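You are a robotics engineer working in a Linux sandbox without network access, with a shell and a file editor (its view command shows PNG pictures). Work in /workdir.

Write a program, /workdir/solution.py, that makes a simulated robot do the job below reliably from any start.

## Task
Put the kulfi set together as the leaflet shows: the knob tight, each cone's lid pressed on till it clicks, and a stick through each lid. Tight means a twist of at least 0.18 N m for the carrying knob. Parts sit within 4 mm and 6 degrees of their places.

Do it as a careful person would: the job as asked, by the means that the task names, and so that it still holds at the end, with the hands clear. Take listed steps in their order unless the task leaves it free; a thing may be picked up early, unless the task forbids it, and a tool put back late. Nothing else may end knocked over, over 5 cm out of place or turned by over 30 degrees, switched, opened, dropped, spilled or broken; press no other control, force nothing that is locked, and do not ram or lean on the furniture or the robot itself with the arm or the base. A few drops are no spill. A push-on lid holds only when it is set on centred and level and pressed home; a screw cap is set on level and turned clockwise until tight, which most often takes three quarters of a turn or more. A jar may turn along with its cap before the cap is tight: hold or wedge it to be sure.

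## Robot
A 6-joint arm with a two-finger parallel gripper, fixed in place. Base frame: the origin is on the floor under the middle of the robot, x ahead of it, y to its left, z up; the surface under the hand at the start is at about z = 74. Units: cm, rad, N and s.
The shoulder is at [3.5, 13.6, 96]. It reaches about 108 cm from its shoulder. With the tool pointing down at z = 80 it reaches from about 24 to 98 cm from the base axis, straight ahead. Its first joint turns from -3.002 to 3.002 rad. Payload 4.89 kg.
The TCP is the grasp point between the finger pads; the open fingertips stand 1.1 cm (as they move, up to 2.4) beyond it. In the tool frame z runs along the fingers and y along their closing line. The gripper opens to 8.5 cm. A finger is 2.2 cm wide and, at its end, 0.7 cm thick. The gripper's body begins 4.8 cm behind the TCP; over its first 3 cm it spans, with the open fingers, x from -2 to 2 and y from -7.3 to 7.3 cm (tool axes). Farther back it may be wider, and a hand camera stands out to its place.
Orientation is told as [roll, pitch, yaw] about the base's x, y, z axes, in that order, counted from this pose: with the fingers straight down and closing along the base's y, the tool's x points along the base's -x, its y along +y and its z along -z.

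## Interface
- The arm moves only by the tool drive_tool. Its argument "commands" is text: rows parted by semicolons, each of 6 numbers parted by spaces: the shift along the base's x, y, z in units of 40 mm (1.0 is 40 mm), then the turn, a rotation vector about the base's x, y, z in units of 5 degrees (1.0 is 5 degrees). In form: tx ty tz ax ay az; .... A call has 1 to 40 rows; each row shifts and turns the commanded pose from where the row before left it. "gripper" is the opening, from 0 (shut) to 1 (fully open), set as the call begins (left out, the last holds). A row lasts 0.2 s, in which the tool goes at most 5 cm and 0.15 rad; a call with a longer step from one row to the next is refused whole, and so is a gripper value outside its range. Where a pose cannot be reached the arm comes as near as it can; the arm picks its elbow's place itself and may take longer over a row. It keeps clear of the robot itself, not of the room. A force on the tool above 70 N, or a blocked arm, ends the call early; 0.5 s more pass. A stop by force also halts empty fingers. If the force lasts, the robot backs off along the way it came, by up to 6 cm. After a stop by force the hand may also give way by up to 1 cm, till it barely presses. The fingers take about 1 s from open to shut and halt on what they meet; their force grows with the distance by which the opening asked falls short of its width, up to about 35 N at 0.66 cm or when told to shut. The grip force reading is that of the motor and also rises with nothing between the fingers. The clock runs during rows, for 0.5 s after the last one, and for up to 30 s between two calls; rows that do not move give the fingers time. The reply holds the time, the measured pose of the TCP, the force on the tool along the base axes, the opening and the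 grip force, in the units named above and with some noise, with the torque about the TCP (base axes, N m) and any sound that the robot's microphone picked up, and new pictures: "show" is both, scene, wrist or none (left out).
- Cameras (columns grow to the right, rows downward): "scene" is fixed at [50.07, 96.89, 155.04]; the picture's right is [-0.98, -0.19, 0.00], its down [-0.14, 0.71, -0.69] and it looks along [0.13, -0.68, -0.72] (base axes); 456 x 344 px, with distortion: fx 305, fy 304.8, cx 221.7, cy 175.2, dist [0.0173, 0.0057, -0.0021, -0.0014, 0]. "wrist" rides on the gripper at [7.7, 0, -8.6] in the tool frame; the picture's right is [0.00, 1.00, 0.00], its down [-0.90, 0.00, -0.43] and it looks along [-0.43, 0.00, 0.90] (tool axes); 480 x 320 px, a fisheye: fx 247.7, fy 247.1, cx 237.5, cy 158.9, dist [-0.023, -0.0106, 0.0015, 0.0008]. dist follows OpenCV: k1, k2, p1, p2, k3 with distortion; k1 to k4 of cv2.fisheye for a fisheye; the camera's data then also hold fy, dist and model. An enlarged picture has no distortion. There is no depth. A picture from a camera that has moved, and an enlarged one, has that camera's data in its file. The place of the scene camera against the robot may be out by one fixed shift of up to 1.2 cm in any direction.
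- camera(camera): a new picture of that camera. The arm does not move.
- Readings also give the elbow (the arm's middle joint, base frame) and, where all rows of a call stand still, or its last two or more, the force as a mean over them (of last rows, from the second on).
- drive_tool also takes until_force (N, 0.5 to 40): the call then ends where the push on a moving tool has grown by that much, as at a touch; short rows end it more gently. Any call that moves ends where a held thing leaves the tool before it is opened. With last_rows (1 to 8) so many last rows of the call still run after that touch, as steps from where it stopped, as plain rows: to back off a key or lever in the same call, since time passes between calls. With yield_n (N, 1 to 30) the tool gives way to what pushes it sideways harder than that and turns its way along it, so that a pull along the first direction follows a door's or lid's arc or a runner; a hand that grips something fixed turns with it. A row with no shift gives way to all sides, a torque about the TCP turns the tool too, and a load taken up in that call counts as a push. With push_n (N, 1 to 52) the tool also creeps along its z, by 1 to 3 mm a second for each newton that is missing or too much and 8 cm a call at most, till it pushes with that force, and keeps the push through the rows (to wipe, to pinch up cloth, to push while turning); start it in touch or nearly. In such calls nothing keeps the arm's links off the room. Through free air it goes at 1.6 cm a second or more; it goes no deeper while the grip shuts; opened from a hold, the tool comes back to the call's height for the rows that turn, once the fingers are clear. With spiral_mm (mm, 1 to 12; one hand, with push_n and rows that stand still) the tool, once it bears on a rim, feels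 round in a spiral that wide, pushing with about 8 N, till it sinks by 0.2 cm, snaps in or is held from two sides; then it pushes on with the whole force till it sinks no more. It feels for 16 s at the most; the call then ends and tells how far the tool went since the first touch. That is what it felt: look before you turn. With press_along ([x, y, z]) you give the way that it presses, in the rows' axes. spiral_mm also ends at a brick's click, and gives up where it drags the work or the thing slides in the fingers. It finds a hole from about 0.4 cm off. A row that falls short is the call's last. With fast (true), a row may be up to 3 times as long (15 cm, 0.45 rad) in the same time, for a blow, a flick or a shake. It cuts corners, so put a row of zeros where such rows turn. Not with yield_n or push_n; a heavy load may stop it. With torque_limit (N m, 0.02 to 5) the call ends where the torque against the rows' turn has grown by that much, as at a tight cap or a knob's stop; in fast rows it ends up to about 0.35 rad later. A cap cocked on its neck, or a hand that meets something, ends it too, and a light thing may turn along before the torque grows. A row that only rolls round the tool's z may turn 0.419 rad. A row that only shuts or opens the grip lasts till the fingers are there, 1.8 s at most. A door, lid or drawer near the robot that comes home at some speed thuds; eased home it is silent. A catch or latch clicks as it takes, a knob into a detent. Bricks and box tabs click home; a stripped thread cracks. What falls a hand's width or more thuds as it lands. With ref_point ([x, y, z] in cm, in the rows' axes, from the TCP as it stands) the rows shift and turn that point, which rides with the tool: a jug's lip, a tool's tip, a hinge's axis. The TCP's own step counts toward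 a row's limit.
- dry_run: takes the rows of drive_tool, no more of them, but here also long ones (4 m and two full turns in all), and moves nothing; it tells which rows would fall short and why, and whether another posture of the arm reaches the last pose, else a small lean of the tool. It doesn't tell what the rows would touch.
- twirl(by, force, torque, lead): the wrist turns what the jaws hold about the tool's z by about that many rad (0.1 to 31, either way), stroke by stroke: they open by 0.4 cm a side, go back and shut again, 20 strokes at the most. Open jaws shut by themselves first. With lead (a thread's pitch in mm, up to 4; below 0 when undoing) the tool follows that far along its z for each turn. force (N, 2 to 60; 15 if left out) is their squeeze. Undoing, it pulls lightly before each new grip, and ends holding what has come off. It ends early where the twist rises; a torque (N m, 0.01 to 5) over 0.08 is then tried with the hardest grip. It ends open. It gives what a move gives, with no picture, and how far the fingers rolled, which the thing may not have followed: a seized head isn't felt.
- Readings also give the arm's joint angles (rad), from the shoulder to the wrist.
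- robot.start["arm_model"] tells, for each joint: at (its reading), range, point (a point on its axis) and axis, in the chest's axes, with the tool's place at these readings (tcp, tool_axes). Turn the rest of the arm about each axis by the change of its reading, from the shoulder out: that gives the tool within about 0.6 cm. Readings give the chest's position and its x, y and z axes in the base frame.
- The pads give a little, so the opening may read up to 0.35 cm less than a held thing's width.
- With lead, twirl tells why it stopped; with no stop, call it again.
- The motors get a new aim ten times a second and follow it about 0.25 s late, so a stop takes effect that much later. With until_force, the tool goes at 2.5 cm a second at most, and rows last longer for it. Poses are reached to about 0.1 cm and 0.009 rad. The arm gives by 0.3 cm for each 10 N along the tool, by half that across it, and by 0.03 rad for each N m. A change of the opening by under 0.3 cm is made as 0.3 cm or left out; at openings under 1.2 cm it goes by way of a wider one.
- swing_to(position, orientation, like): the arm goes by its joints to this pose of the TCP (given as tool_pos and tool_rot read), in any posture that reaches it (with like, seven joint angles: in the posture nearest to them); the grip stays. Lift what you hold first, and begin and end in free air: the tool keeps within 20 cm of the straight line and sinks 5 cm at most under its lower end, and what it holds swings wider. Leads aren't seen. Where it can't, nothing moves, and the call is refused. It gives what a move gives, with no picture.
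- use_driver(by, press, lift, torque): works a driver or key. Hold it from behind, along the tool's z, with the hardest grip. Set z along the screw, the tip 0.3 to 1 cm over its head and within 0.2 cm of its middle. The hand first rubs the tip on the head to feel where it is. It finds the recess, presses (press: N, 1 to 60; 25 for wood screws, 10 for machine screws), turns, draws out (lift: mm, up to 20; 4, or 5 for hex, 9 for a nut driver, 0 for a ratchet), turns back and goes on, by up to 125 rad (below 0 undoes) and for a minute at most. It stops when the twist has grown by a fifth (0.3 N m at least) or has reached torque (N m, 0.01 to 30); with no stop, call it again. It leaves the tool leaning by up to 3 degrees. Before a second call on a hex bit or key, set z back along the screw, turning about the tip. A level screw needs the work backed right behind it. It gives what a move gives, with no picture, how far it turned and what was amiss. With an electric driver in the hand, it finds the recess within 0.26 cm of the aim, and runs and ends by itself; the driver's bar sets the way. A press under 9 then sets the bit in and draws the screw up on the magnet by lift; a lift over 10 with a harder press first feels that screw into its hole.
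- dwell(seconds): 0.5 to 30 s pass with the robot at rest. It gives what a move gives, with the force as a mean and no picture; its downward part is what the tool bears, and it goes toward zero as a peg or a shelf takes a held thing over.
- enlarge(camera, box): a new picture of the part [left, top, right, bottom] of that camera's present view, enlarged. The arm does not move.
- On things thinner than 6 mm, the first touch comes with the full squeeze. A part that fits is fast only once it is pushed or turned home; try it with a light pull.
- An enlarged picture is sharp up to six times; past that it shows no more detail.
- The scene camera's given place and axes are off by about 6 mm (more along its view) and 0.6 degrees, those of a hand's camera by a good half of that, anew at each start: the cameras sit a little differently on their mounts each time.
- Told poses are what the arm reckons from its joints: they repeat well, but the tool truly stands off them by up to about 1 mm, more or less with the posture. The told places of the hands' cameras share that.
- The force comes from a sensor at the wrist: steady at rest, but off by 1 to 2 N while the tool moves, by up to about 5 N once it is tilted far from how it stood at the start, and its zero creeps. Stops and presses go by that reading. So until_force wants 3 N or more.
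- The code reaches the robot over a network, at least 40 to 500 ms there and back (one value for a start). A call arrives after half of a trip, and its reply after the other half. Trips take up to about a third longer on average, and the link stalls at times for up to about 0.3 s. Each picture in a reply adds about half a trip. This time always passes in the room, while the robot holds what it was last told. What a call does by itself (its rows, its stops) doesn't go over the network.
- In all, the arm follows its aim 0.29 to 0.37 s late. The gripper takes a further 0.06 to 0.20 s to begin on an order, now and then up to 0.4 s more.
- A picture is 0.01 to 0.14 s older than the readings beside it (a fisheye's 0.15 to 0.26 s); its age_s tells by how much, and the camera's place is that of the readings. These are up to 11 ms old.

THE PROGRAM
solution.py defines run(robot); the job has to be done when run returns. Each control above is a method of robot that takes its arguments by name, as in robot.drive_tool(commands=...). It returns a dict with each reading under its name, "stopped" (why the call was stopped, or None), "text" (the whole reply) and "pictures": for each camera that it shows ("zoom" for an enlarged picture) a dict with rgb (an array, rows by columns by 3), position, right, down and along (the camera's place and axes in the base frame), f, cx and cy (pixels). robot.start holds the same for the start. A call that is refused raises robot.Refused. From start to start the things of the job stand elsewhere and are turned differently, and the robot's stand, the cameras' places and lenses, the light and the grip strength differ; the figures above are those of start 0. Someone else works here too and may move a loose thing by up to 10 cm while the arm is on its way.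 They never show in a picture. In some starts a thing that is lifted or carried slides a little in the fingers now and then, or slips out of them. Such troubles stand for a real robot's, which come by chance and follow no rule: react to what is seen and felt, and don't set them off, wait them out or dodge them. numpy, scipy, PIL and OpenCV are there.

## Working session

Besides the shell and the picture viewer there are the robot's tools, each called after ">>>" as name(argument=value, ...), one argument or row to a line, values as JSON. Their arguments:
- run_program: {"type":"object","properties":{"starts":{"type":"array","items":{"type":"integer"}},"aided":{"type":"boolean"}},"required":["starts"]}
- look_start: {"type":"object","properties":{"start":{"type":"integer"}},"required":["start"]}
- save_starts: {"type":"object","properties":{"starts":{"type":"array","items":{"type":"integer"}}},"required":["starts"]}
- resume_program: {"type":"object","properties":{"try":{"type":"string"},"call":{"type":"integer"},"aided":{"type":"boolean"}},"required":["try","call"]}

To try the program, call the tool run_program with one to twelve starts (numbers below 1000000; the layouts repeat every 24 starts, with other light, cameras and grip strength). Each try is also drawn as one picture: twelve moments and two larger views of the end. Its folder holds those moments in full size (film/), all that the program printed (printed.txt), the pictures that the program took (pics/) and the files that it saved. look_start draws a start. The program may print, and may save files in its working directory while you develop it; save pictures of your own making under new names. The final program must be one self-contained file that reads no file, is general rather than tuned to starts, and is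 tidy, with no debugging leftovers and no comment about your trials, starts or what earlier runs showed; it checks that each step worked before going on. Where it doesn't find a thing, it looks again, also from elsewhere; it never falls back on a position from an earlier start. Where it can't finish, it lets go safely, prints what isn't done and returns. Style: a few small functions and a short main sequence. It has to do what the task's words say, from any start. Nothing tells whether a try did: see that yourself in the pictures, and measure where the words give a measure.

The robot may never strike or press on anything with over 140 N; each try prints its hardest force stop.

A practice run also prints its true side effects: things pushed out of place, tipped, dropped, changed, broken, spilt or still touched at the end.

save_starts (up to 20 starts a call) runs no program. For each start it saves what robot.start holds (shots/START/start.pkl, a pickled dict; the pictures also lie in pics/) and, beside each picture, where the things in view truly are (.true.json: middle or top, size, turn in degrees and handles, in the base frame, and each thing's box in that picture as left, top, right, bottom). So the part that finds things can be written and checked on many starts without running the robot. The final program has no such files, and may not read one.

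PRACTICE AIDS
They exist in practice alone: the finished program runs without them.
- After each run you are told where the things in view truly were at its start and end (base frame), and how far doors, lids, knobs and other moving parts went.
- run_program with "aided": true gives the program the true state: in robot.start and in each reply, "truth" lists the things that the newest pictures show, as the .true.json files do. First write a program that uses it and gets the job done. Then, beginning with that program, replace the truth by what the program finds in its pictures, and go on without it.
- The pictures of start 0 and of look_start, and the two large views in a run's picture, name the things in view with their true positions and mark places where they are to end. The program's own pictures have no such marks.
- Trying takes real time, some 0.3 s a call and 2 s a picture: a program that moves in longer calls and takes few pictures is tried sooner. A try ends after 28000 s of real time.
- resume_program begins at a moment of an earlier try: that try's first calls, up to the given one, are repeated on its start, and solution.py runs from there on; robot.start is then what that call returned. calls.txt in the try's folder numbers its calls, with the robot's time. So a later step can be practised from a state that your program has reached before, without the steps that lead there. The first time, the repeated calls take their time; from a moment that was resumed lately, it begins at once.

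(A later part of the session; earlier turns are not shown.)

>>> resume_program(
  try="023_start74",
  call=410,
)

```text
start 74: the program ran to its end; ended at 1766 s after 235 calls; force stops 1, the hardest at 78 N; side effects: ku stick5 is still touched; picture: runs/024_start74/film.png
truly, at the start (base frame, cm): carrier base middle [45.8, 31.1, 79.1], turned 176.0 degrees; cone rack middle [64.4, 54.7, 77.9], turned 88.0 degrees; kulfi cone middle [88.9, -2.0, 78.1], turned -80.0 degrees; bamboo stick middle [80.9, 53.9, 81.5], turned -95.0 degrees; kulfi cone middle [70.2, 1.3, 78.1], turned 150.0 degrees; bamboo stick middle [80.6, 49.9, 81.5], turned -95.0 degrees; kulfi cone middle [85.9, 26.4, 78.1], turned 90.0 degrees; bamboo stick middle [80.2, 45.9, 81.5], turned -95.0 degrees; kulfi cone middle [67.7, 20.7, 78.1], turned 74.0 degrees; bamboo stick middle [84.7, 54.0, 81.5], turned -95.0 degrees; kulfi cone middle [76.1, 24.7, 78.1], turned -12.0 degrees; bamboo stick middle [84.4, 49.5, 81.5], turned -95.0 degrees; kulfi cone middle [78.9, 4.9, 78.1], turned -118.0 degrees; bamboo stick middle [84.1, 46.0, 81.5], turned -95.0 degrees; carrying knob middle [52.6, 52.6, 75.5], turned 146.0 degrees; cone lid middle [59.7, -14.1, 75.0], turned 124.0 degrees
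truly, at the end (base frame, cm): carrier base middle [45.7, 31.1, 79.1], turned 176.0 degrees; cone rack middle [45.7, 31.2, 78.9], turned 176.0 degrees; kulfi cone middle [39.9, 36.0, 79.1], turned -61.0 degrees; bamboo stick middle [81.0, 53.8, 81.5], turned -94.0 degrees; kulfi cone middle [45.4, 26.7, 79.1], turned -122.0 degrees; bamboo stick middle [46.0, 35.5, 82.4], turned -115.0 degrees; kulfi cone middle [52.2, 35.2, 79.1], turned 103.0 degrees; bamboo stick middle [45.4, 26.8, 82.4], turned -111.0 degrees; kulfi cone middle [46.0, 35.5, 79.1], turned 135.0 degrees; bamboo stick middle [84.8, 54.0, 81.5], turned -94.0 degrees; kulfi cone middle [51.6, 26.4, 79.1], turned -15.0 degrees; bamboo stick middle [84.5, 49.5, 81.5], turned -94.0 degrees; kulfi cone middle [39.2, 27.3, 79.1], turned -89.0 degrees; bamboo stick middle [41.6, 7.6, 112.0], turned -7.0 degrees; carrying knob middle [45.7, 31.1, 84.4], turned 121.0 degrees; cone lid middle [51.6, 26.4, 83.4], turned 167.0 degrees
stick: it met nothing
stick: it met nothing
stick: it met nothing
stick: it met nothing
stick: it met nothing
stick: stopped in row 34: the held thing left the tool; the 
stick: it met nothing
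stick: it met nothing
Not done: a stick could not be fitted.
```

```bash
cd /workdir; python3 ev.py 024 74 0 999 | cut -c1-170 | head -70
```

```text
[460 t1228] HUNT 0 stick 80.5,49.4,79.2 q=0.11 81.6,41.5,74.2 axis 0.07,1.00,0.00
[468 t1249] HUNT 1 stick 83.2,46.8,74.3 q=0.13 77.9,43.6,74.2 axis 0.77,0.63,0.00
[476 t1272] HUNT 2 stick 35.2,60.8,74.3 q=0.78 30.6,65.1,74.2 axis 0.75,-0.66,0.00
[476 t1272] SURVEY b(83,50) s(85,54) s(81,54) s(85,49) s*(31,65)
[476 t1272] pick STICK 30.6,65.1,74.2 tilt 42 spin -1.2 room 1.5
[480 t1287] #0 measure stick q=1.00 29.62,65.95,74.20 d 0.96,-0.00,0.87 0,-0,-0
[483 t1293] #1 measure stick q=1.00 29.60,65.97,74.20 d 0.02,-0.00,0.02 -0,0,0
[485 t1298] width 0.36
[490 t1317] PRINT stick: it met nothing
[495 t1332] PRINT stick: it met nothing
[500 t1346] PRINT stick: it met nothing
[531 t1423] SURVEY b(83,50) s(85,54) s(81,54) s(85,49)
[535 t1435] touch 42.69,56.82,87.10 0,2,4 0.36
[535 t1439] lowered table -0.02 off 0.04,-0.01
[537 t1440] #2 inspect stick q=0.98 44.54,58.45,75.48 d -0.07,0.01,0.07 -0,-0,0
[540 t1453] #3 sight lid q=0.91 39.31,27.18,82.40 d -0.07,0.07,0.00 -0,-0,0
[544 t1474] PRINT stick: it met nothing
[549 t1488] touch 42.68,56.82,87.11 0,2,4 0.36
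[549 t1492] lowered table -0.01 off 0.03,0.03
[551 t1494] #4 inspect stick q=1.00 44.42,58.40,75.46 d -0.00,-0.02,0.00 -0,-0,0
[554 t1506] #5 sight lid q=0.91 39.29,27.16,82.40 d -0.04,0.06,-0.00 -0,0,1
[558 t1527] PRINT stick: it met nothing
[560 t1528] STOP 42.63,56.89,99.94 -0,2,3 0.0 thud row 34: the held thing left the tool; the commanded po
[560 t1536] PRINT stick: stopped in row 34: the held thing left the tool; the commanded pose is now the measured one
[561 t1536] sound 42.63,56.89,99.95 -0,2,3 0.0 thud
[609 t1663] HUNT 3 stick 80.8,49.6,79.2 q=0.10 81.2,41.6,74.2 axis 0.11,0.99,0.00
[617 t1684] HUNT 4 stick 83.6,46.8,74.3 q=0.14 89.1,52.4,74.2 axis -0.86,-0.51,0.00
[625 t1706] HUNT 5 stick 53.6,60.4,74.3 q=0.80 59.1,62.0,74.2 axis -0.97,-0.24,0.00
[625 t1706] SURVEY b(83,50) s(85,54) s(81,54) s(85,49) s*(59,62)
[625 t1706] pick STICK 59.1,62.0,74.2 tilt 34 spin 2.6 room 2.0
[629 t1719] #6 measure stick q=1.00 60.03,62.35,74.20 d 0.79,-0.16,0.54 0,-0,-0
[632 t1725] #7 measure stick q=1.00 60.06,62.35,74.20 d 0.02,-0.00,0.01 -0,0,0
[634 t1730] width 0.36
[639 t1748] PRINT stick: it met nothing
[644 t1764] PRINT stick: it met nothing
[644 t1764] PRINT Not done: a stick could not be fitted.
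[645 t1766] real 728
```

```bash
cd /workdir; ls; wc -l src/*.py
```

```text
c1.py
dbg.py
dev.py
e1.py
e2.py
e3.py
e4.py
e5.py
e6.py
e7.py
e8.py
ev.py
fix1.npy
geo.py
lib0.py
m1.py
m2.py
mk.py
mont.py
pics
runs
shots
showlog.py
sl.py
solution.py
src
src_v1
start0
sv.py
t1.py
t2.py
t3.py
t4.py
t5.py
t6.py
t7.py
t8.py
t9.py
v
  161 src/a_arm.py
  106 src/b_parts.py
  185 src/c_eye.py
  138 src/d_find.py
   79 src/e_plan.py
  434 src/f_job.py
 1103 total
```

```bash
cd /workdir; cat src/a_arm.py src/b_parts.py src/c_eye.py
```

```text
"""Puts the kulfi set together: rack, knob, six cones, six lids, six sticks. Units: cm, rad, N."""
from copy import copy
from dataclasses import dataclass, replace
from itertools import product

import cv2
import numpy as np
from numpy.linalg import inv, norm
from scipy import ndimage
from scipy.optimize import differential_evolution
from scipy.spatial.transform import Rotation

TABLE = 74.0
DOWN = np.diag([-1.0, 1.0, -1.0, 1.0])  # the tool's axes with the fingers straight down


class Trouble(Exception):
    """A step did not work."""


# ---------------------------------------------------------------- poses, as 4 x 4 matrices

def shift(x=0.0, y=0.0, z=0.0):
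    pose = np.eye(4)
    pose[:3, 3] = x, y, z
    return pose


def turn(x=0.0, y=0.0, z=0.0):
    pose = np.eye(4)
    pose[:3, :3] = cv2.Rodrigues(np.array([x, y, z], float))[0]
    return pose


def nudge(six):
    return shift(*six[:3]) @ turn(*six[3:])


def gap(start, end):
    """The shift and the rotation vector, in base axes, from one pose to another."""
    return np.r_[end[:3, 3] - start[:3, 3], Rotation.from_matrix(end[:3, :3] @ start[:3, :3].T).as_rotvec()]


def moved(pose, points):
    return np.asarray(points, float) @ pose[:3, :3].T + pose[:3, 3]


def apart(one, other):
    return norm(one[:2, 3] - other[:2, 3])


def upright(pose):
    return pose[2, 2] > 0.8


def heading(pose):
    return np.arctan2(pose[1, 0] - pose[0, 1], pose[0, 0] + pose[1, 1])


# ---------------------------------------------------------------- the arm

AXIS, SHOULDER, REACH = 6.0, 96.0, 80.9      # first joint's x, shoulder's z, usable length of both long links
SIDE, WRIST, HAND = 13.3, 10.0, 24.2         # the wrist's offsets, out to the TCP


def posture(tool):
    """Pan, the forearm's end (outward, up) and the three wrist angles that give a tool pose."""
    x, y, z = moved(tool, (0, 0, -HAND)) - (AXIS, 0, 0)
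    out = np.sqrt(max(x * x + y * y - SIDE ** 2, 0))
    pan = np.arctan2(y, x) - np.arctan2(SIDE, out)
    pitch, side, spin = Rotation.from_matrix((turn(z=-pan) @ tool @ DOWN)[:3, :3]).as_euler('YXZ')
    return np.array([pan, out - WRIST * np.cos(pitch), z + WRIST * np.sin(pitch), pitch, side, spin])


def tool_pose(pan, out, up, pitch, side, spin):
    return (shift(AXIS) @ turn(z=pan) @ shift(out, SIDE, up) @ turn(y=pitch) @ shift(WRIST)
            @ turn(x=side) @ turn(z=spin) @ shift(z=-HAND) @ DOWN)


def reachable(tool):
    _, out, up, pitch, side, spin = posture(tool)
    return out > 12 and np.hypot(out, up - SHOULDER) < REACH and max(abs(pitch), abs(side)) < 1.3 and abs(spin) < 2.9


def raised(tool, height):
    """The pose lifted to a height, and drawn in as far as the arm's reach needs."""
    joints = posture(shift(z=max(height - tool[2, 3], 0)) @ tool)
    joints[1] = min(joints[1], np.sqrt(REACH ** 2 - (joints[2] - SHOULDER) ** 2))
    return tool_pose(*joints)


def fingertip(width):
    """How far the fingertips stand beyond the TCP."""
    return np.interp(width, (0, 2.8, 4.3, 6, 8.5), (2.42, 2.38, 2.21, 1.92, 1.1))


class Arm:
    """Moves the hand and keeps the last readings."""

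    def __init__(self, robot):
        self.robot, self.sounds = robot, ''
        self.read(robot.start)
        self.aim = self.tool

    def read(self, reply):
        self.reply, self.width, self.force = reply, reply['width'], np.array(reply['ft_force'])
        self.sounds += str(reply.get('heard') or '')
        self.tool = shift(*reply['tool_pos']) @ DOWN
        self.tool[:3, :3] = Rotation.from_euler('xyz', reply['tool_rot']).as_matrix() @ DOWN[:3, :3]

    def drive(self, path, rest=2, **options):
        """Runs through close poses, then rests for some rows. Tells whether it was stopped."""
        path = [self.aim, *path]
        rows = [gap(a, b) / np.repeat((4, np.radians(5)), 3) for a, b in zip(path, path[1:])] + [np.zeros(6)] * rest
        for first in range(0, len(rows), 40):
            text = ';'.join(' '.join(f'{value:.5f}' for value in row) for row in rows[first:first + 40])
            self.read(self.robot.drive_tool(commands=text, **options))
            if self.reply['stopped']:
                self.aim = self.tool
                return True
        self.aim = path[-1]
        if norm(self.force) < 4:  # unloaded, the measured pose shows where the commanded one lies
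            error = gap(self.aim, self.tool) / 3
            self.aim = shift(*error[:3]) @ self.aim @ turn(*self.aim[:3, :3].T @ error[3:])
        return False

    def path(self, goals, step):
        poses = [self.aim]
        for goal in goals:
            start, end = posture(poses[-1]), posture(goal)
            swing = abs(end - start)[[0, 3, 4, 5]]
            length = max(norm(gap(poses[-1], goal)[:3]), swing @ (85, 26, 24, 0) + norm((end - start)[1:3]))
            count = int(max(length / step, swing.sum() / 0.14)) + 1
            poses += [tool_pose(*joints) for joints in np.linspace(start, end, count + 1)[1:]]
        return poses[1:]

    def move(self, *goals, step=3.5):
        if self.drive(self.path(goals, step)):
            raise Trouble(self.reply['stopped'])

    def withdraw(self, height):
        """Lifts the open hand off a part. The robot may stop once, taking the part for a lost load."""
        goal = shift(z=height) @ self.aim
        if self.drive(self.path([goal], 2.0)):
            self.move(goal)

    def travel(self, goal, height):
        """Goes up to a height, across, and down to the goal."""
        self.move(raised(self.aim, height), raised(goal, height), goal)

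    def feel(self, goal, force=4.0, step=0.3):
        """Goes toward the goal until something is touched. Tells whether it was."""
        return self.drive(self.path([goal], step), until_force=force)

    def spiral(self):
        """Feels round for a hole with a light push downward."""
        self.drive([], rest=1, push_n=8, spiral_mm=4, press_along=[0, 0, -1])
        self.aim = self.tool

    def grip(self, width):
        self.drive([], rest=4, gripper=min(width / 8.5, 1))


# ---------------------------------------------------------------- the parts, each with its foot at z = 0

def ring(radius, z, x=0.0, y=0.0):
    angles = np.linspace(0, 2 * np.pi, 32, endpoint=False)
    return np.c_[x + radius * np.cos(angles), y + radius * np.sin(angles), np.full(32, z)]


def plate(length, width, corner, z):
    return np.vstack([ring(corner, z, i * (length / 2 - corner), j * (width / 2 - corner))
                      for i, j in product((-1, 1), (-1, 1))])


# How well a pixel fits a material, from log(green / red), log(green / blue) and log(green),
# each counted from the table top's own, which takes out the light and the camera's colour cast.
MATERIALS = {
    'table': lambda a, b, light: np.minimum(1.7 - abs(b + 0.4 * a + 0.02) / 0.08, 2.2 - abs(a + 0.05) / 0.14),
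    'steel': lambda a, b, light: 1.1 - np.hypot(a - 0.48, b + 0.12) / 0.45,
    'dark': lambda a, b, light: np.minimum(1.4 - np.hypot(a - 0.5, b + 0.14) / 0.25, 2 - light / 0.35),
    'shade': lambda a, b, light: 0.7 - light / 1.5,
    'teal': lambda a, b, light: (a - 0.35) / 0.75,
    'orange': lambda a, b, light: np.minimum((b + 0.4 * a) / np.clip(0.7 - 0.6 * light, 0.25, 0.7),
                                             (0.2 + 0.45 * np.maximum(light, 0) - a) / 0.15),
    'wood': lambda a, b, light: np.minimum(2 - abs(b + 0.4 * a - 0.25) / 0.11, 2.2 - abs(a - 0.2) / 0.1),
    'bamboo': lambda a, b, light: 1.25 - np.hypot(a - 0.3, b - 0.36) / 0.31,
}


@dataclass(frozen=True, eq=False)
class Kind:
    name: str
    material: str         # what lies inside its outlines
    outlines: list        # corner points of convex bodies: the first is solid, the others are holes in it
    bulk: list            # upright cylinders that enclose it: x, y, top, radius
    turns: int = 24       # in how many directions it is the same
    grip: float = 0.0     # the height at which it is gripped
    handles: tuple = (np.eye(4),)  # the places for the fingers, from that point
    pad: float = 0.0      # how far beyond the TCP that point is to lie
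    floor: float = 0.15   # how far the fingertips stay above its lowest point
    width: float = 0.0    # how wide it is there
    opening: float = 0.0  # how far the fingers open for it


HOLES = [(0, -4.4), (0, 4.4), (-6.2, -4.4), (6.2, -4.4), (-6.2, 4.4), (6.2, 4.4)]
SOCKETS = list(product((-4, 0, 4), (-2, 2)))

BASE = Kind('base', 'steel', [plate(20.8, 16.8, 1.9, 0.82)],
            [(x, y, 1.0, 5.5) for x, y in HOLES] + [(0, 0, 10.3, 1.0)], turns=2)
BLOCK = Kind('block', 'wood', [np.r_[plate(12, 6.4, 0.6, 0), plate(12, 6.4, 0.6, 3)]],
             [(x, y, 3.0, 2.0) for x in (-4.4, -1.5, 1.5, 4.4) for y in (-1.6, 1.6)], turns=2)
RACK = Kind('rack', 'teal', [np.r_[plate(19.66, 15.64, 2.0, 3.9), plate(19.66, 15.64, 2.0, 4.2)]]
            + [ring(1.85, 4.05, x, y) for x, y in HOLES], [(x, y, 4.2, 4.6) for x, y in HOLES] + [(0, 0, 7.9, 1.3)],
            turns=2, grip=6.6, handles=(np.eye(4), turn(z=np.pi / 2)), pad=0.8, width=2.25, opening=5.5)
KNOB = Kind('knob', 'steel', [np.r_[ring(1.53, 0.72), ring(1.53, 2.75), ring(1.3, 3.0)]], [(0, 0, 3.0, 1.6)],
            grip=2.1, pad=1.2, width=3.0, opening=5.0)
CONE = Kind('cone', 'shade', [ring(2.05, 8.2)], [(0, 0, 7.9, 2.2)], grip=8.0, pad=0.0, width=4.2, opening=6.0)
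LID = Kind('lid', 'orange', [np.r_[ring(2.5, 0), ring(2.5, 0.95), ring(2.35, 1.1)]],
           [(0, 0, 1.1, 2.6), (0, 0, 2.0, 0.7)], grip=1.6, pad=2.0, floor=1.2, width=1.4, opening=3.0)
STICK = Kind('stick', 'bamboo', [np.r_[ring(0.1, 0), ring(0.2, 0.15), ring(0.2, 14)]], [(0, 0, 14, 0.5)],
             grip=12.7, pad=0.5, floor=-0.1, width=0.4, opening=2.2)
STICK_IN_BLOCK = replace(STICK, outlines=[np.r_[ring(0.2, 2.5), ring(0.2, 14)]])
STICK_IN_LID = replace(STICK, outlines=[np.r_[ring(0.2, 9.0), ring(0.2, 14)]])

# Each part's whole outline, and how it is gripped when it has fallen over or is hard to reach.
WHOLE = {
    RACK: replace(RACK, grip=4.05, width=3.2, opening=4.6,
                  handles=[shift(x, y) @ turn(z=np.pi / 2) for x in (-3.1, 3.1) for y in (-4.4, 4.4)]),
    KNOB: replace(KNOB, outlines=[np.r_[ring(0.8, 0), KNOB.outlines[0]]], grip=1.85, opening=4.4),
    CONE: replace(CONE, material='steel', outlines=[np.r_[ring(1.2, 0), ring(2.0, 8.2)]], grip=6.6,
                  handles=[shift(z=z) for z in (0, -1.8, -3.6)], pad=1.0, width=3.7, opening=5.2),
    LID: replace(LID, outlines=[np.r_[LID.outlines[0], ring(0.7, 2.0)]], grip=0.55, pad=1.2, floor=0.15, width=5.1, opening=6.6),
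    STICK: replace(STICK, grip=7.0, handles=[shift(z=z) for z in (0, -3, 3, -5.7, 5.7)]),
}


def lying(middle, height, angle):
    return shift(-middle, 0, height) @ turn(y=np.radians(angle))


# How each part can rest on the table: upright, on its side, upside down.
RESTS = {'rack': [np.eye(4)], 'knob': [np.eye(4), lying(1.5, 1.54, 90), lying(0, 3.0, 180)],
         'cone': [np.eye(4), lying(4.1, 1.2, 84.4), lying(0, 8.2, 180)],
         'lid': [np.eye(4), lying(1.0, 2.55, 90), lying(0, 2.0, 180)], 'stick': [lying(7.0, 0.2, 90)]}

# Where each part's foot belongs, from the foot of the base.
SEATS = {RACK: [shift(z=1.0)], KNOB: [shift(z=8.9)], CONE: [shift(x, y, 1.0) for x, y in HOLES],
         LID: [shift(x, y, 8.4) for x, y in HOLES], STICK: [shift(x, y, 1.4) for x, y in HOLES]}


@dataclass(eq=False)
class Thing:
    kind: Kind
    pose: np.ndarray

    def stands(self):
        return self.pose[2, 2] > 0.99 and self.pose[2, 3] < TABLE + 0.8

    def lowest(self):
        return min(self.pose[2, 3], moved(self.pose, WHOLE[self.kind].outlines[0])[:, 2].min())

    def cylinders(self):
        """Upright cylinders that enclose it as it stands or lies: x, y, top, radius."""
        lean = norm(self.pose[:2, 2])
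        return [(*moved(self.pose, (x, y, z)) + (0, 0, radius * lean), radius) for x, y, top, radius in self.kind.bulk
                for z in ([top] if self.pose[2, 2] > 0.98 else np.linspace(0, top, 9))]


# ---------------------------------------------------------------- measuring in the wrist camera's pictures

def camera_pose(picture):
    pose = shift(*picture['position'])
    pose[:3, :3] = Rotation.from_matrix(np.c_[picture['right'], picture['down'], picture['along']]).as_matrix()
    return pose


def pixels(picture, points):
    """Where points, given in the camera's axes, lie in its picture."""
    x, y, z = np.moveaxis(points, -1, 0)
    scale = 1 / np.maximum(z, 1e-3)
    if picture.get('model') == 'fisheye':
        off = np.hypot(x, y) + 1e-9
        angle = np.arctan2(off, z)
        scale = angle * np.polyval([*picture['dist'][::-1], 1], angle ** 2) / off
    return picture['cx'] + picture['f'] * scale * x, picture['cy'] + picture.get('fy', picture['f']) * scale * y


def silhouette(corners):
    """Points on a convex body's outline, closer where it bends, with the outward normals, in the camera's axes."""
    loop = corners[cv2.convexHull((corners[:, :2] / corners[:, 2:]).astype(np.float32), returnPoints=False)[:, 0]]
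    sides = np.roll(loop, -1, 0) - loop
    ends = np.r_[0, np.cumsum(norm(sides, axis=1) ** 0.7)]
    along = np.interp(np.linspace(0, ends[-1], int(ends[-1] * 2) + 24, endpoint=False), ends, range(len(ends)))
    side = along.astype(int)
    points = loop[side] + sides[side] * (along - side)[:, None]
    normals = np.cross(sides[side], points)
    return points, normals / norm(normals, axis=1, keepdims=True)


class View:
    """One picture of the wrist camera."""

    def __init__(self, eye, picture):
        self.eye, self.picture, self.maps = eye, picture, {}
        self.tool, self.width, self.told = eye.arm.tool, eye.arm.width, camera_pose(picture)

    @property
    def camera(self):
        return self.told @ self.eye.mount

    def likeness(self, material, points):
        """How much like a material the picture is, from 0 to 1, at points in the camera's axes."""
        if material not in self.maps:
            rgb = cv2.GaussianBlur(self.picture['rgb'].astype(np.float32), (0, 0), 0.7)
            red, green, blue = np.moveaxis(np.log((rgb + 8) / (self.eye.table_colour + 8)), -1, 0)
            self.maps[material] = np.clip(MATERIALS[material](green - red, green - blue, green), 0, 1)
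        return ndimage.map_coordinates(self.maps[material], pixels(self.picture, points)[::-1], order=1, mode='nearest')

    def shows(self, points):
        """Which points, in the camera's axes, are in the picture and not behind the fingers."""
        column, row = pixels(self.picture, points)
        rows, columns = self.picture['rgb'].shape[:2]
        inside = (column > 2) & (column < columns - 3) & (row > 2) & (row < rows - 3)
        inside &= points[..., 2] > 0.55 * norm(points, axis=-1)
        mount = inv(self.tool) @ self.camera
        (x, y, z), (x0, _, z0) = np.moveaxis(moved(mount, points), -1, 0), mount[:3, 3]
        share = np.minimum((fingertip(self.width) + 0.15 - z0) / np.maximum(z - z0, 1e-3), 1)
        x, y = x0 + share * (x - x0), share * y
        return inside & ~((x < 1.3) & ((abs(y) > self.width / 2 - 0.1) | (x < -5)))

    def without(self, things, material):
        """A copy in which those of some things, given from the lowest up, that are of a material look like the table."""
        view, rgb = copy(self), self.picture['rgb'].copy()
        for thing in things:
            kind = WHOLE.get(thing.kind, thing.kind)
            mask = np.zeros(rgb.shape[:2], np.uint8)
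            for index, corners in enumerate(kind.outlines):
                points = moved(inv(self.camera) @ thing.pose, corners)
                if points[:, 2].min() > 1:
                    cv2.fillConvexPoly(mask, cv2.convexHull(np.int32(np.c_[pixels(self.picture, points)])), int(index == 0))
            if kind.material == material:
                rgb[ndimage.binary_dilation(mask, iterations=int(self.picture['f'] / 80))] = self.eye.table_colour
            else:
                rgb[mask > 0] = self.picture['rgb'][mask > 0]
        view.picture, view.maps = {**self.picture, 'rgb': rgb}, {}
        return view

    def edges(self, kind, pose, span):
        """Points of a part's outline, the normals of the planes in which edges are seen near them, and their strength."""
        found = []
        for index, corners in enumerate(kind.outlines):
            points, normals = silhouette(moved(inv(self.camera) @ pose, corners))
            pixel = np.median(norm(points, axis=1)) / self.picture['f']
            offsets = np.linspace(-1, 1, 41) * max(span, 3 * pixel)
            spacing = offsets[1] - offsets[0]
            profile = self.likeness(kind.material, points[:, None] + offsets[:, None] * normals[:, None])
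            blur = max(pixel, spacing, 0.02) / spacing
            fall = ndimage.gaussian_filter1d(profile, blur, order=1, mode='nearest') * blur * (3 if index else -3)
            best = np.clip((fall * np.exp(-(offsets / offsets[0]) ** 2)).argmax(1), 1, 39)
            before, strength, after = (fall[np.arange(len(best)), best + k] for k in (-1, 0, 1))
            offset = offsets[best] + spacing * np.clip((after - before) / (4 * strength - 2 * (before + after) + 1e-9), -1, 1)
            planes = normals - points * (offset / (points ** 2).sum(1))[:, None]
            found.append(np.c_[points, planes, strength, np.full(len(best), pixel)][self.shows(points)])
        found = np.vstack(found)
        return found[:, :3], found[:, 3:6], found[:, 6], found[:, 7]


def fit(views, kind, guess, slack, mount_slack=(0,) * 6, spans=(0.9, 0.6, 0.3, 0.15, 0.12)):
    """Fits a part's outlines to the pictures. Gives its pose and the share of the outlines that was found.

    The slacks tell how far the part (about its grip point) and the camera's mount may be out in shift
    and turn. A last unknown takes up the blur, which makes all edges seem a little wider.
    """
    eye, frame = views[0].eye, shift(*moved(guess, (0, 0, kind.grip)))
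    mount, slack, change, pose = eye.mount, np.r_[slack, mount_slack, 0.015], np.zeros(13), guess
    for span in spans:
        rows, misses, clear, near = [], [], [], []
        for view in views:
            points, planes, strength, pixel = view.edges(kind, pose, span)
            to_frame = inv(frame @ nudge((change * slack)[:6])) @ view.camera
            facing = planes @ to_frame[:3, :3].T
            rows.append(np.c_[facing, np.cross(moved(to_frame, points), facing),
                              -planes, -np.cross(points, planes), np.ones(len(points))])
            misses.append((planes * points).sum(1) + change[12] * slack[12])
            clear.append(strength > 0.12)
            near.append(np.maximum(1.2 * pixel, 0.09))
        rows, misses, clear, near = (np.concatenate(each) for each in (rows, misses, clear, near))
        rows, rest, start = rows * slack, misses, change
        for scale in np.geomspace(span, span / 3, 6):
            weighted = rows.T * clear / (1 + (rest / scale) ** 2) ** 2 / scale ** 2
            change = np.linalg.solve(weighted @ rows + np.eye(13), weighted @ (rows @ start - misses))
            rest = misses + rows @ (change - start)
        pose = frame @ nudge((change * slack)[:6]) @ inv(frame) @ guess
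        eye.mount = mount @ nudge((change * slack)[6:12])
    return pose, (clear & (abs(rest) < near)).sum() / max(len(rest), 20)


FLAT = (1, 1, 0, 0, 0, 0.1)                 # the slack of a thing that rests at a known height
LEANING = (0.3, 0.3, 0, 0.04, 0.04, 0)      # of one that may also lean
FREE = (0.5, 0.5, 0.4, 0.1, 0.1, 0.05)      # of one that may also stand high
SWINGING = (0.15, 0.15, 0, 0.1, 0.1, 0)     # of a stick in the fingers
ANYHOW = (1, 1, 1, 0.3, 0.3, 0.3)           # of one that has fallen
WIDE_SPANS = (2.0, 1.3, 0.9, 0.6, 0.3, 0.2, 0.12)


class Eye:
    """The wrist camera."""

    def __init__(self, arm):
        self.arm, self.mount, self.table_colour = arm, np.eye(4), None
        self.lens = arm.robot.start['pictures']['wrist']
        self.on_tool = inv(arm.tool) @ camera_pose(self.lens)

    def wide(self):
        return View(self, self.arm.robot.camera(camera='wrist')['pictures']['wrist'])

    def zoom(self, points):
        """An enlarged picture of some points and a margin round them."""
        points = moved(inv(self.arm.tool @ self.on_tool), points)
        corners = np.c_[pixels(self.lens, points)]
        margin = 1.5 * self.lens['f'] / norm(points, axis=1).min()
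        size = self.lens['rgb'].shape[1::-1]
        box = np.clip([corners.min(0) - margin, corners.max(0) + margin], 0, size).astype(int)
        if min(box[1] - box[0]) < 20:
            raise Trouble('the place to look at is out of sight')
        return View(self, self.arm.robot.enlarge(camera='wrist', box=box.ravel().tolist())['pictures']['zoom'])

    def measure(self, kind, guess, *slacks, least=0.3, others=()):
        """Looks closely at a part and gives its pose. A later slack counts only where it fits clearly better."""
        view = self.zoom(moved(guess, kind.outlines[0]))
        starts = [(guess, WIDE_SPANS)] + [(pose, WIDE_SPANS[3:]) for pose in (guess, *others)]
        fits = [(*fit([view], kind, pose, slack, spans=spans), 0.08 * rank)
                for rank, slack in enumerate(slacks) for pose, spans in starts[::-1]]
        pose, share, _ = max(fits, key=lambda result: result[1] - result[2])
        if share < least:
            raise Trouble(f'the {kind.name} is not where it was expected')
        return pose

    def calibrate(self, pose):
        """Looks at the base from all round to learn how the camera sits on the hand. Gives the base's pose."""
        x, y = pose[:2, 3]
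        views = []
        for spin, height, side in ((0, 30, -9), (0, 30, 9), (1.6, 22, 0), (0, 18, 0), (-1.6, 22, 0), (-2.5, 28, 0)):
            goal = shift(x, y, TABLE) @ turn(z=np.arctan2(y, x - AXIS) + spin) @ shift(1, side) @ DOWN
            self.arm.travel(raised(goal, TABLE + height), TABLE + 18)
            views.append(self.zoom(moved(pose, BASE.outlines[0])))
        pose, share = fit(views, BASE, pose, FLAT, mount_slack=(0.5,) * 3 + (0.01,) * 3, spans=WIDE_SPANS[1:])
        if share < 0.7:
            self.mount = np.eye(4)
            raise Trouble('the pictures of the base do not agree')
        return pose
```

```bash
cd /workdir; cat src/d_find.py src/e_plan.py
```

```text
# ---------------------------------------------------------------- finding things on the table

CELL = 0.4
GRID = np.stack(np.meshgrid(np.arange(20, 120, CELL), np.arange(-48, 100, CELL), [0.0], indexing='ij'), -1)[:, :, 0]
# Where the table is looked over from: distance, bearing and outward lean of the hand.
LOOKOUTS = [(36, -0.35, 0), (36, 0.3, 0), (40, 0.95, 0), (60, 0.8, 0), (60, 0.28, 0), (60, -0.25, 0),
            (80, -0.25, 0.17), (80, 0.1, 0.17), (80, 0.45, 0.17), (80, 0.8, 0.17)]


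def overhead(views, material, height):
    """A map of the table: how much like a material the pictures are at a height above it."""
    total, weights = 0, 1e-12
    for view in views:
        points = moved(inv(view.camera), GRID + (0, 0, TABLE + height))
        weight = view.shows(points) / norm(points, axis=-1) ** 4
        total, weights = total + weight * view.likeness(material, points), weights + weight
    return (total / weights).astype(np.float32)


def spots(chart, outline, yaws, allowed, least):
    """The poses on the table, best first, at which a map is filled inside an outline and empty around it."""
    radius = norm(outline[:, :2], axis=1).max()
    half = int((radius + 2.4) / CELL)
    scores = []
    for yaw in yaws:
        inside = np.zeros((2 * half + 1,) * 2, np.uint8)
        corners = np.int32(16 * (moved(turn(z=yaw), outline)[:, 1::-1] / CELL + half))
        cv2.fillConvexPoly(inside, cv2.convexHull(corners), 1, shift=4)
        around = ndimage.binary_dilation(inside, iterations=4) & ~ndimage.binary_dilation(inside)
        scores.append(cv2.filter2D(chart, -1, inside / inside.sum() - 2 * around / around.sum()))
    score, best = np.max(scores, 0) * allowed, np.argmax(scores, 0)
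    while score.max() > least:
        cell = np.unravel_index(score.argmax(), score.shape)
        yield shift(*GRID[cell][:2], TABLE) @ turn(z=yaws[best[cell]])
        score[norm(GRID - GRID[cell], axis=-1) < radius + 2] = 0


def covered(things, margin):
    """The cells of the map that lie under some things."""
    cells = np.zeros(GRID.shape[:2], bool)
    for x, y, _, radius in (cylinder for thing in things for cylinder in thing.cylinders()):
        cells |= np.hypot(GRID[..., 0] - x, GRID[..., 1] - y) < radius + margin
    return cells


class Survey:
    """Pictures of the whole table and what they show."""

    def __init__(self, views):
        self.views = views
        self.bare = overhead(views, 'table', 0)
        labels, _ = ndimage.label(ndimage.binary_opening(self.bare > 0.25, iterations=3))
        largest = labels == np.bincount(labels[labels > 0]).argmax()
        self.top = ndimage.binary_fill_holes(ndimage.binary_closing(largest, iterations=8))
        hull = cv2.convexHull(cv2.findNonZero(np.uint8(largest)))
        self.extent = cv2.fillConvexPoly(np.zeros(largest.shape, np.uint8), hull, 1) > 0
        far_off = np.pad(ndimage.distance_transform_edt(~self.top)[1:-1, 1:-1] * CELL > 7, 1, constant_values=True)
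        self.smooth_top = ndimage.distance_transform_edt(~far_off) * CELL > 7.8  # with the things along its border

    def walls(self, things):
        """Cylinders that stand for the leaflet and the walls: whatever ends the table top is taken to rise steeply."""
        off = ~(self.top | covered(things, 2.0)) & (GRID[..., 0] > 45)
        near = (off & (ndimage.distance_transform_edt(off) * CELL < 16))[::6, ::6]
        tops = TABLE + 2.0 * CELL * np.cumsum(off, 0)
        return np.c_[GRID[::6, ::6][near, :2], tops[::6, ::6][near], np.ones(near.sum())]

    def find(self, kind, material, height, count, others=(), rest=np.eye(4), least=0.38):
        """The parts of one kind that rest in one way on the table, away from some other things."""
        yaws = np.arange(0, 2 * np.pi, 0.13)[:49 if not upright(rest) else 25 if kind.turns == 2 else 1]
        allowed = ~covered(others, 0.5) & (self.extent if kind.turns == 2 else self.top)
        found = spots(overhead(self.views, material, height), moved(rest, kind.outlines[0]), yaws, allowed, least)
        look = replace(kind, material=material)
        return [fit(self.views, look, pose @ rest, FLAT)[0] for _, pose in zip(range(count), found)]

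    def signs(self, view, material, points):
        """How much like a material a picture is at some points, leaving out what is not seen against the table top."""
        eye = view.camera[:3, 3]
        behind = eye + (points - eye) * (TABLE - eye[2]) / (points[..., 2:] - eye[2])
        cells = np.moveaxis((behind - GRID[0, 0])[..., :2] / CELL, -1, 0)
        points = moved(inv(view.camera), points)
        return ndimage.map_coordinates(self.smooth_top, cells, order=0) * view.shows(points) * view.likeness(material, points)

    def clues(self, kind, known, count=4):
        """The points, best first, around which the most of a part's material is left over by the known things."""
        views = [view.without(known, kind.material) for view in self.views]
        size = np.ptp(kind.outlines[0], axis=0).max() / CELL
        heights, scores = TABLE + np.array([0.3, 2, 4, 6, 8, 10]), []
        for height in heights:
            points = GRID + (0, 0, height)
            weights = [view.shows(local) / norm(local, axis=-1) ** 2 + 1e-12
                       for view in views for local in [moved(inv(view.camera), points)]]
            chart = np.average([self.signs(view, kind.material, points) for view in views], 0, weights) ** 3
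            scores.append(ndimage.gaussian_filter(chart, size / 4) - ndimage.gaussian_filter(chart, size / 2))
        score, best = np.max(scores, 0), np.argmax(scores, 0)
        for _ in range(count):
            cell = np.unravel_index(score.argmax(), score.shape)
            yield GRID[cell] + (0, 0, heights[best[cell]])
            score[norm(GRID - GRID[cell], axis=-1) < size * CELL / 2 + 3] = -1

    def search(self, views, kind, point, known):
        """The pose of a part that lies in any way near a point, and the share of its outlines that was found."""
        corners, dice = kind.outlines[0], np.random.default_rng(0)
        middle = (corners.min(0) + corners.max(0)) / 2
        one, other = dice.choice(corners - middle, (2, 80))
        body = 0.95 * (one + (other - one) * dice.beta(0.6, 0.6, (80, 1)))
        for hole in kind.outlines[1:]:
            body = body[norm(body + middle - hole.mean(0), axis=1) > 2]
        clean = [view.without(known, kind.material) for view in views]

        def misfit(six):
            points = body @ Rotation.from_euler('ZYZ', six[3:].T).as_matrix().transpose(0, 2, 1) + six[:3].T[:, None]
            cover = 0
            for view in clean:
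                flat = moved(inv(view.camera), points)
                flat = flat[..., :2] / flat[..., 2:] * norm(view.camera[:3, 3] - point)
                flat -= flat.mean(1, keepdims=True)
                area = np.linalg.det(flat.transpose(0, 2, 1) @ flat) ** 0.5
                cover += np.sqrt(self.signs(view, kind.material, points).mean(1) * area ** 0.5)
            return -cover * np.exp(np.minimum(points[..., 2].min(1) - TABLE, 0))

        bounds = [*zip(point[:2] - 4, point[:2] + 4), (TABLE, TABLE + 13), (-4, 4), (0, np.pi), (0, np.pi)]
        six = differential_evolution(misfit, bounds, strategy='randtobest1bin', popsize=30, maxiter=120, tol=0, seed=0,
                                     polish=False, vectorized=True, updating='deferred').x
        centre = shift(*six[:3]) @ turn(*Rotation.from_euler('ZYZ', six[3:]).as_rotvec())
        fits = [(*fit(views, kind, centre @ turn(y=angle) @ shift(*-middle), ANYHOW, spans=WIDE_SPANS[1:]), 0) for angle in (0, np.pi)]
        yaws = six[3] + six[5] * (kind.turns == 2) + np.arange(8) * np.pi / 4
        fits += [(*fit(views, kind, shift(*six[:2], TABLE) @ turn(z=yaw) @ rest, FLAT, spans=WIDE_SPANS[1:]), 0.15)
                 for rest in RESTS[kind.name] for yaw in yaws]
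        return max(fits, key=lambda result: result[1] + result[2] + 0.02 * result[0][2, 2])[:2]

    def free_spot(self, things):
        """A bare place within easy reach that has room all round and lies near the first of some things."""
        room = CELL * ndimage.distance_transform_edt((self.bare > 0.6) & ~covered(things, 1.0))
        room *= abs(np.hypot(GRID[..., 0] - AXIS, GRID[..., 1]) - 58) < 22
        merit = np.minimum(room, 13) - 0.04 * norm(GRID - things[0].pose[:3, 3] * (1, 1, 0), axis=-1)
        return shift(*GRID[np.unravel_index(merit.argmax(), merit.shape)][:2], TABLE)


# ---------------------------------------------------------------- choosing how to hold a part

LEANS = np.radians([0, *range(8, 170, 8), -8, -16])
HOVER = 7.0


def hand_balls(tool, width):
    """Balls that enclose the fingers, the hand, its camera and the wrist: x, y, z, radius."""
    tip, half = fingertip(width), width / 2
    balls = [(x, side * (half + 0.35), tip - 0.4, 0.4) for x in (-0.75, 0, 0.75) for side in (-1, 1)]
    balls += [(x, side * (half + 0.7), tip - back, 0.75) for x in (-0.45, 0.45) for side in (-1, 1) for back in (1.3, 2.4, 3.5)]
    balls += [(0, side * (half + 1.2), z, 2.0) for side in (-1, 1) for z in (-3.8, -6.3)]
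    balls += [(0, 0, -7, 2.8), (0, 0, -11, 4.2), (0, 0, -15, 4.4), (0, 0, -20, 4.6), (0, 0, -HAND, 6.0),
              (8.4, 0, -10, 2.6), (5.5, 0, -13, 2.0), (-5, 0, -10.5, 2.8)]
    balls = np.array(balls)
    pan, out, up = posture(tool)[:3]
    wrist = moved(shift(AXIS) @ turn(z=pan), [(out, side, up) for side in (-1, 6, SIDE)])
    return np.r_[np.c_[moved(tool, balls[:, :3]), balls[:, 3]], np.c_[wrist, (6.2,) * 3]]


def clearance(tool, width, cylinders):
    """How far the hand stays from some upright cylinders and, but for the fingers, from the table."""
    balls = hand_balls(tool, width)
    beside = norm(balls[:, None, :2] - cylinders[:, :2], axis=2) - cylinders[:, 3]
    above = balls[:, None, 2] - cylinders[:, 2]
    gaps = np.hypot(np.maximum(beside, 0), np.maximum(above, 0)).min(1, initial=99)
    return (np.minimum(gaps, balls[:, 2] - TABLE + 9 * (balls[:, 3] < 1)) - balls[:, 3]).min()


def best_of(tools, width, cylinders):
    """The merit and the pose of the best hand pose. What clears upright cylinders can also be left straight up."""
    best = -np.inf, None
    for tool in tools:
        tilt = np.arccos(min(-tool[2, 2], 1))
        if tilt < 1.25 and reachable(tool) and reachable(shift(z=HOVER) @ tool):
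            room = clearance(tool, width, cylinders)
            merit = min(room, 1.5) - 0.1 * abs(posture(tool)[5]) - tilt * (1.3 + tilt)
            if room > 0.25 and merit > best[0]:
                best = merit, tool
    return best


def alike(kind, pose):
    """All poses in which a part is the same as in this one."""
    return [pose @ turn(z=2 * np.pi * k / kind.turns) for k in range(kind.turns)]


def nearest_alike(kind, pose, other):
    return max(alike(kind, pose), key=lambda each: np.sum(each[:3, :3] * other[:3, :3]))


def grasps(thing, hold, handle, lean):
    """Hand poses that close across a part's axis and lean from it by an angle."""
    floor = thing.lowest() + hold.floor
    for pose in alike(hold, thing.pose):
        tool = pose @ shift(z=hold.grip) @ handle @ turn(y=-lean) @ DOWN @ shift(z=-hold.pad)
        lowest = moved(tool, [(x, 0, fingertip(hold.width)) for x in (-1.1, 1.1)])[:, 2].min()
        if upright(thing.pose) or abs(tool[2, 1]) < 0.14:
            yield shift(z=max(floor - lowest, 0)) @ tool


def setting_down(hold, held, goals, cylinders):
    """The merit and the best pose of the hand when a held part is at one of some goals."""
    return best_of([pose @ inv(held) for goal in goals for pose in alike(hold, goal)], hold.opening, cylinders)


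def choose_grasp(thing, hold, goals, cylinders, leans):
    """The hand pose for taking a part that also lets it be put at one of some goals, or None."""
    best = -np.inf, None
    around = cylinders - np.outer(cylinders[:, 2] < thing.lowest() + 0.6, (0, 0, 0.8, 0))  # what it lies on may be touched
    for handle, lean in product(hold.handles, leans):
        merit, tool = best_of(grasps(thing, hold, handle, lean), hold.opening, around)
        merit -= 0.1 * abs(handle[2, 3])
        if merit + 1.5 > best[0]:
            merit += setting_down(hold, inv(tool) @ thing.pose, goals, cylinders)[0]
            best = max(best, (merit, tool), key=lambda option: option[0])
    return best[1]
```

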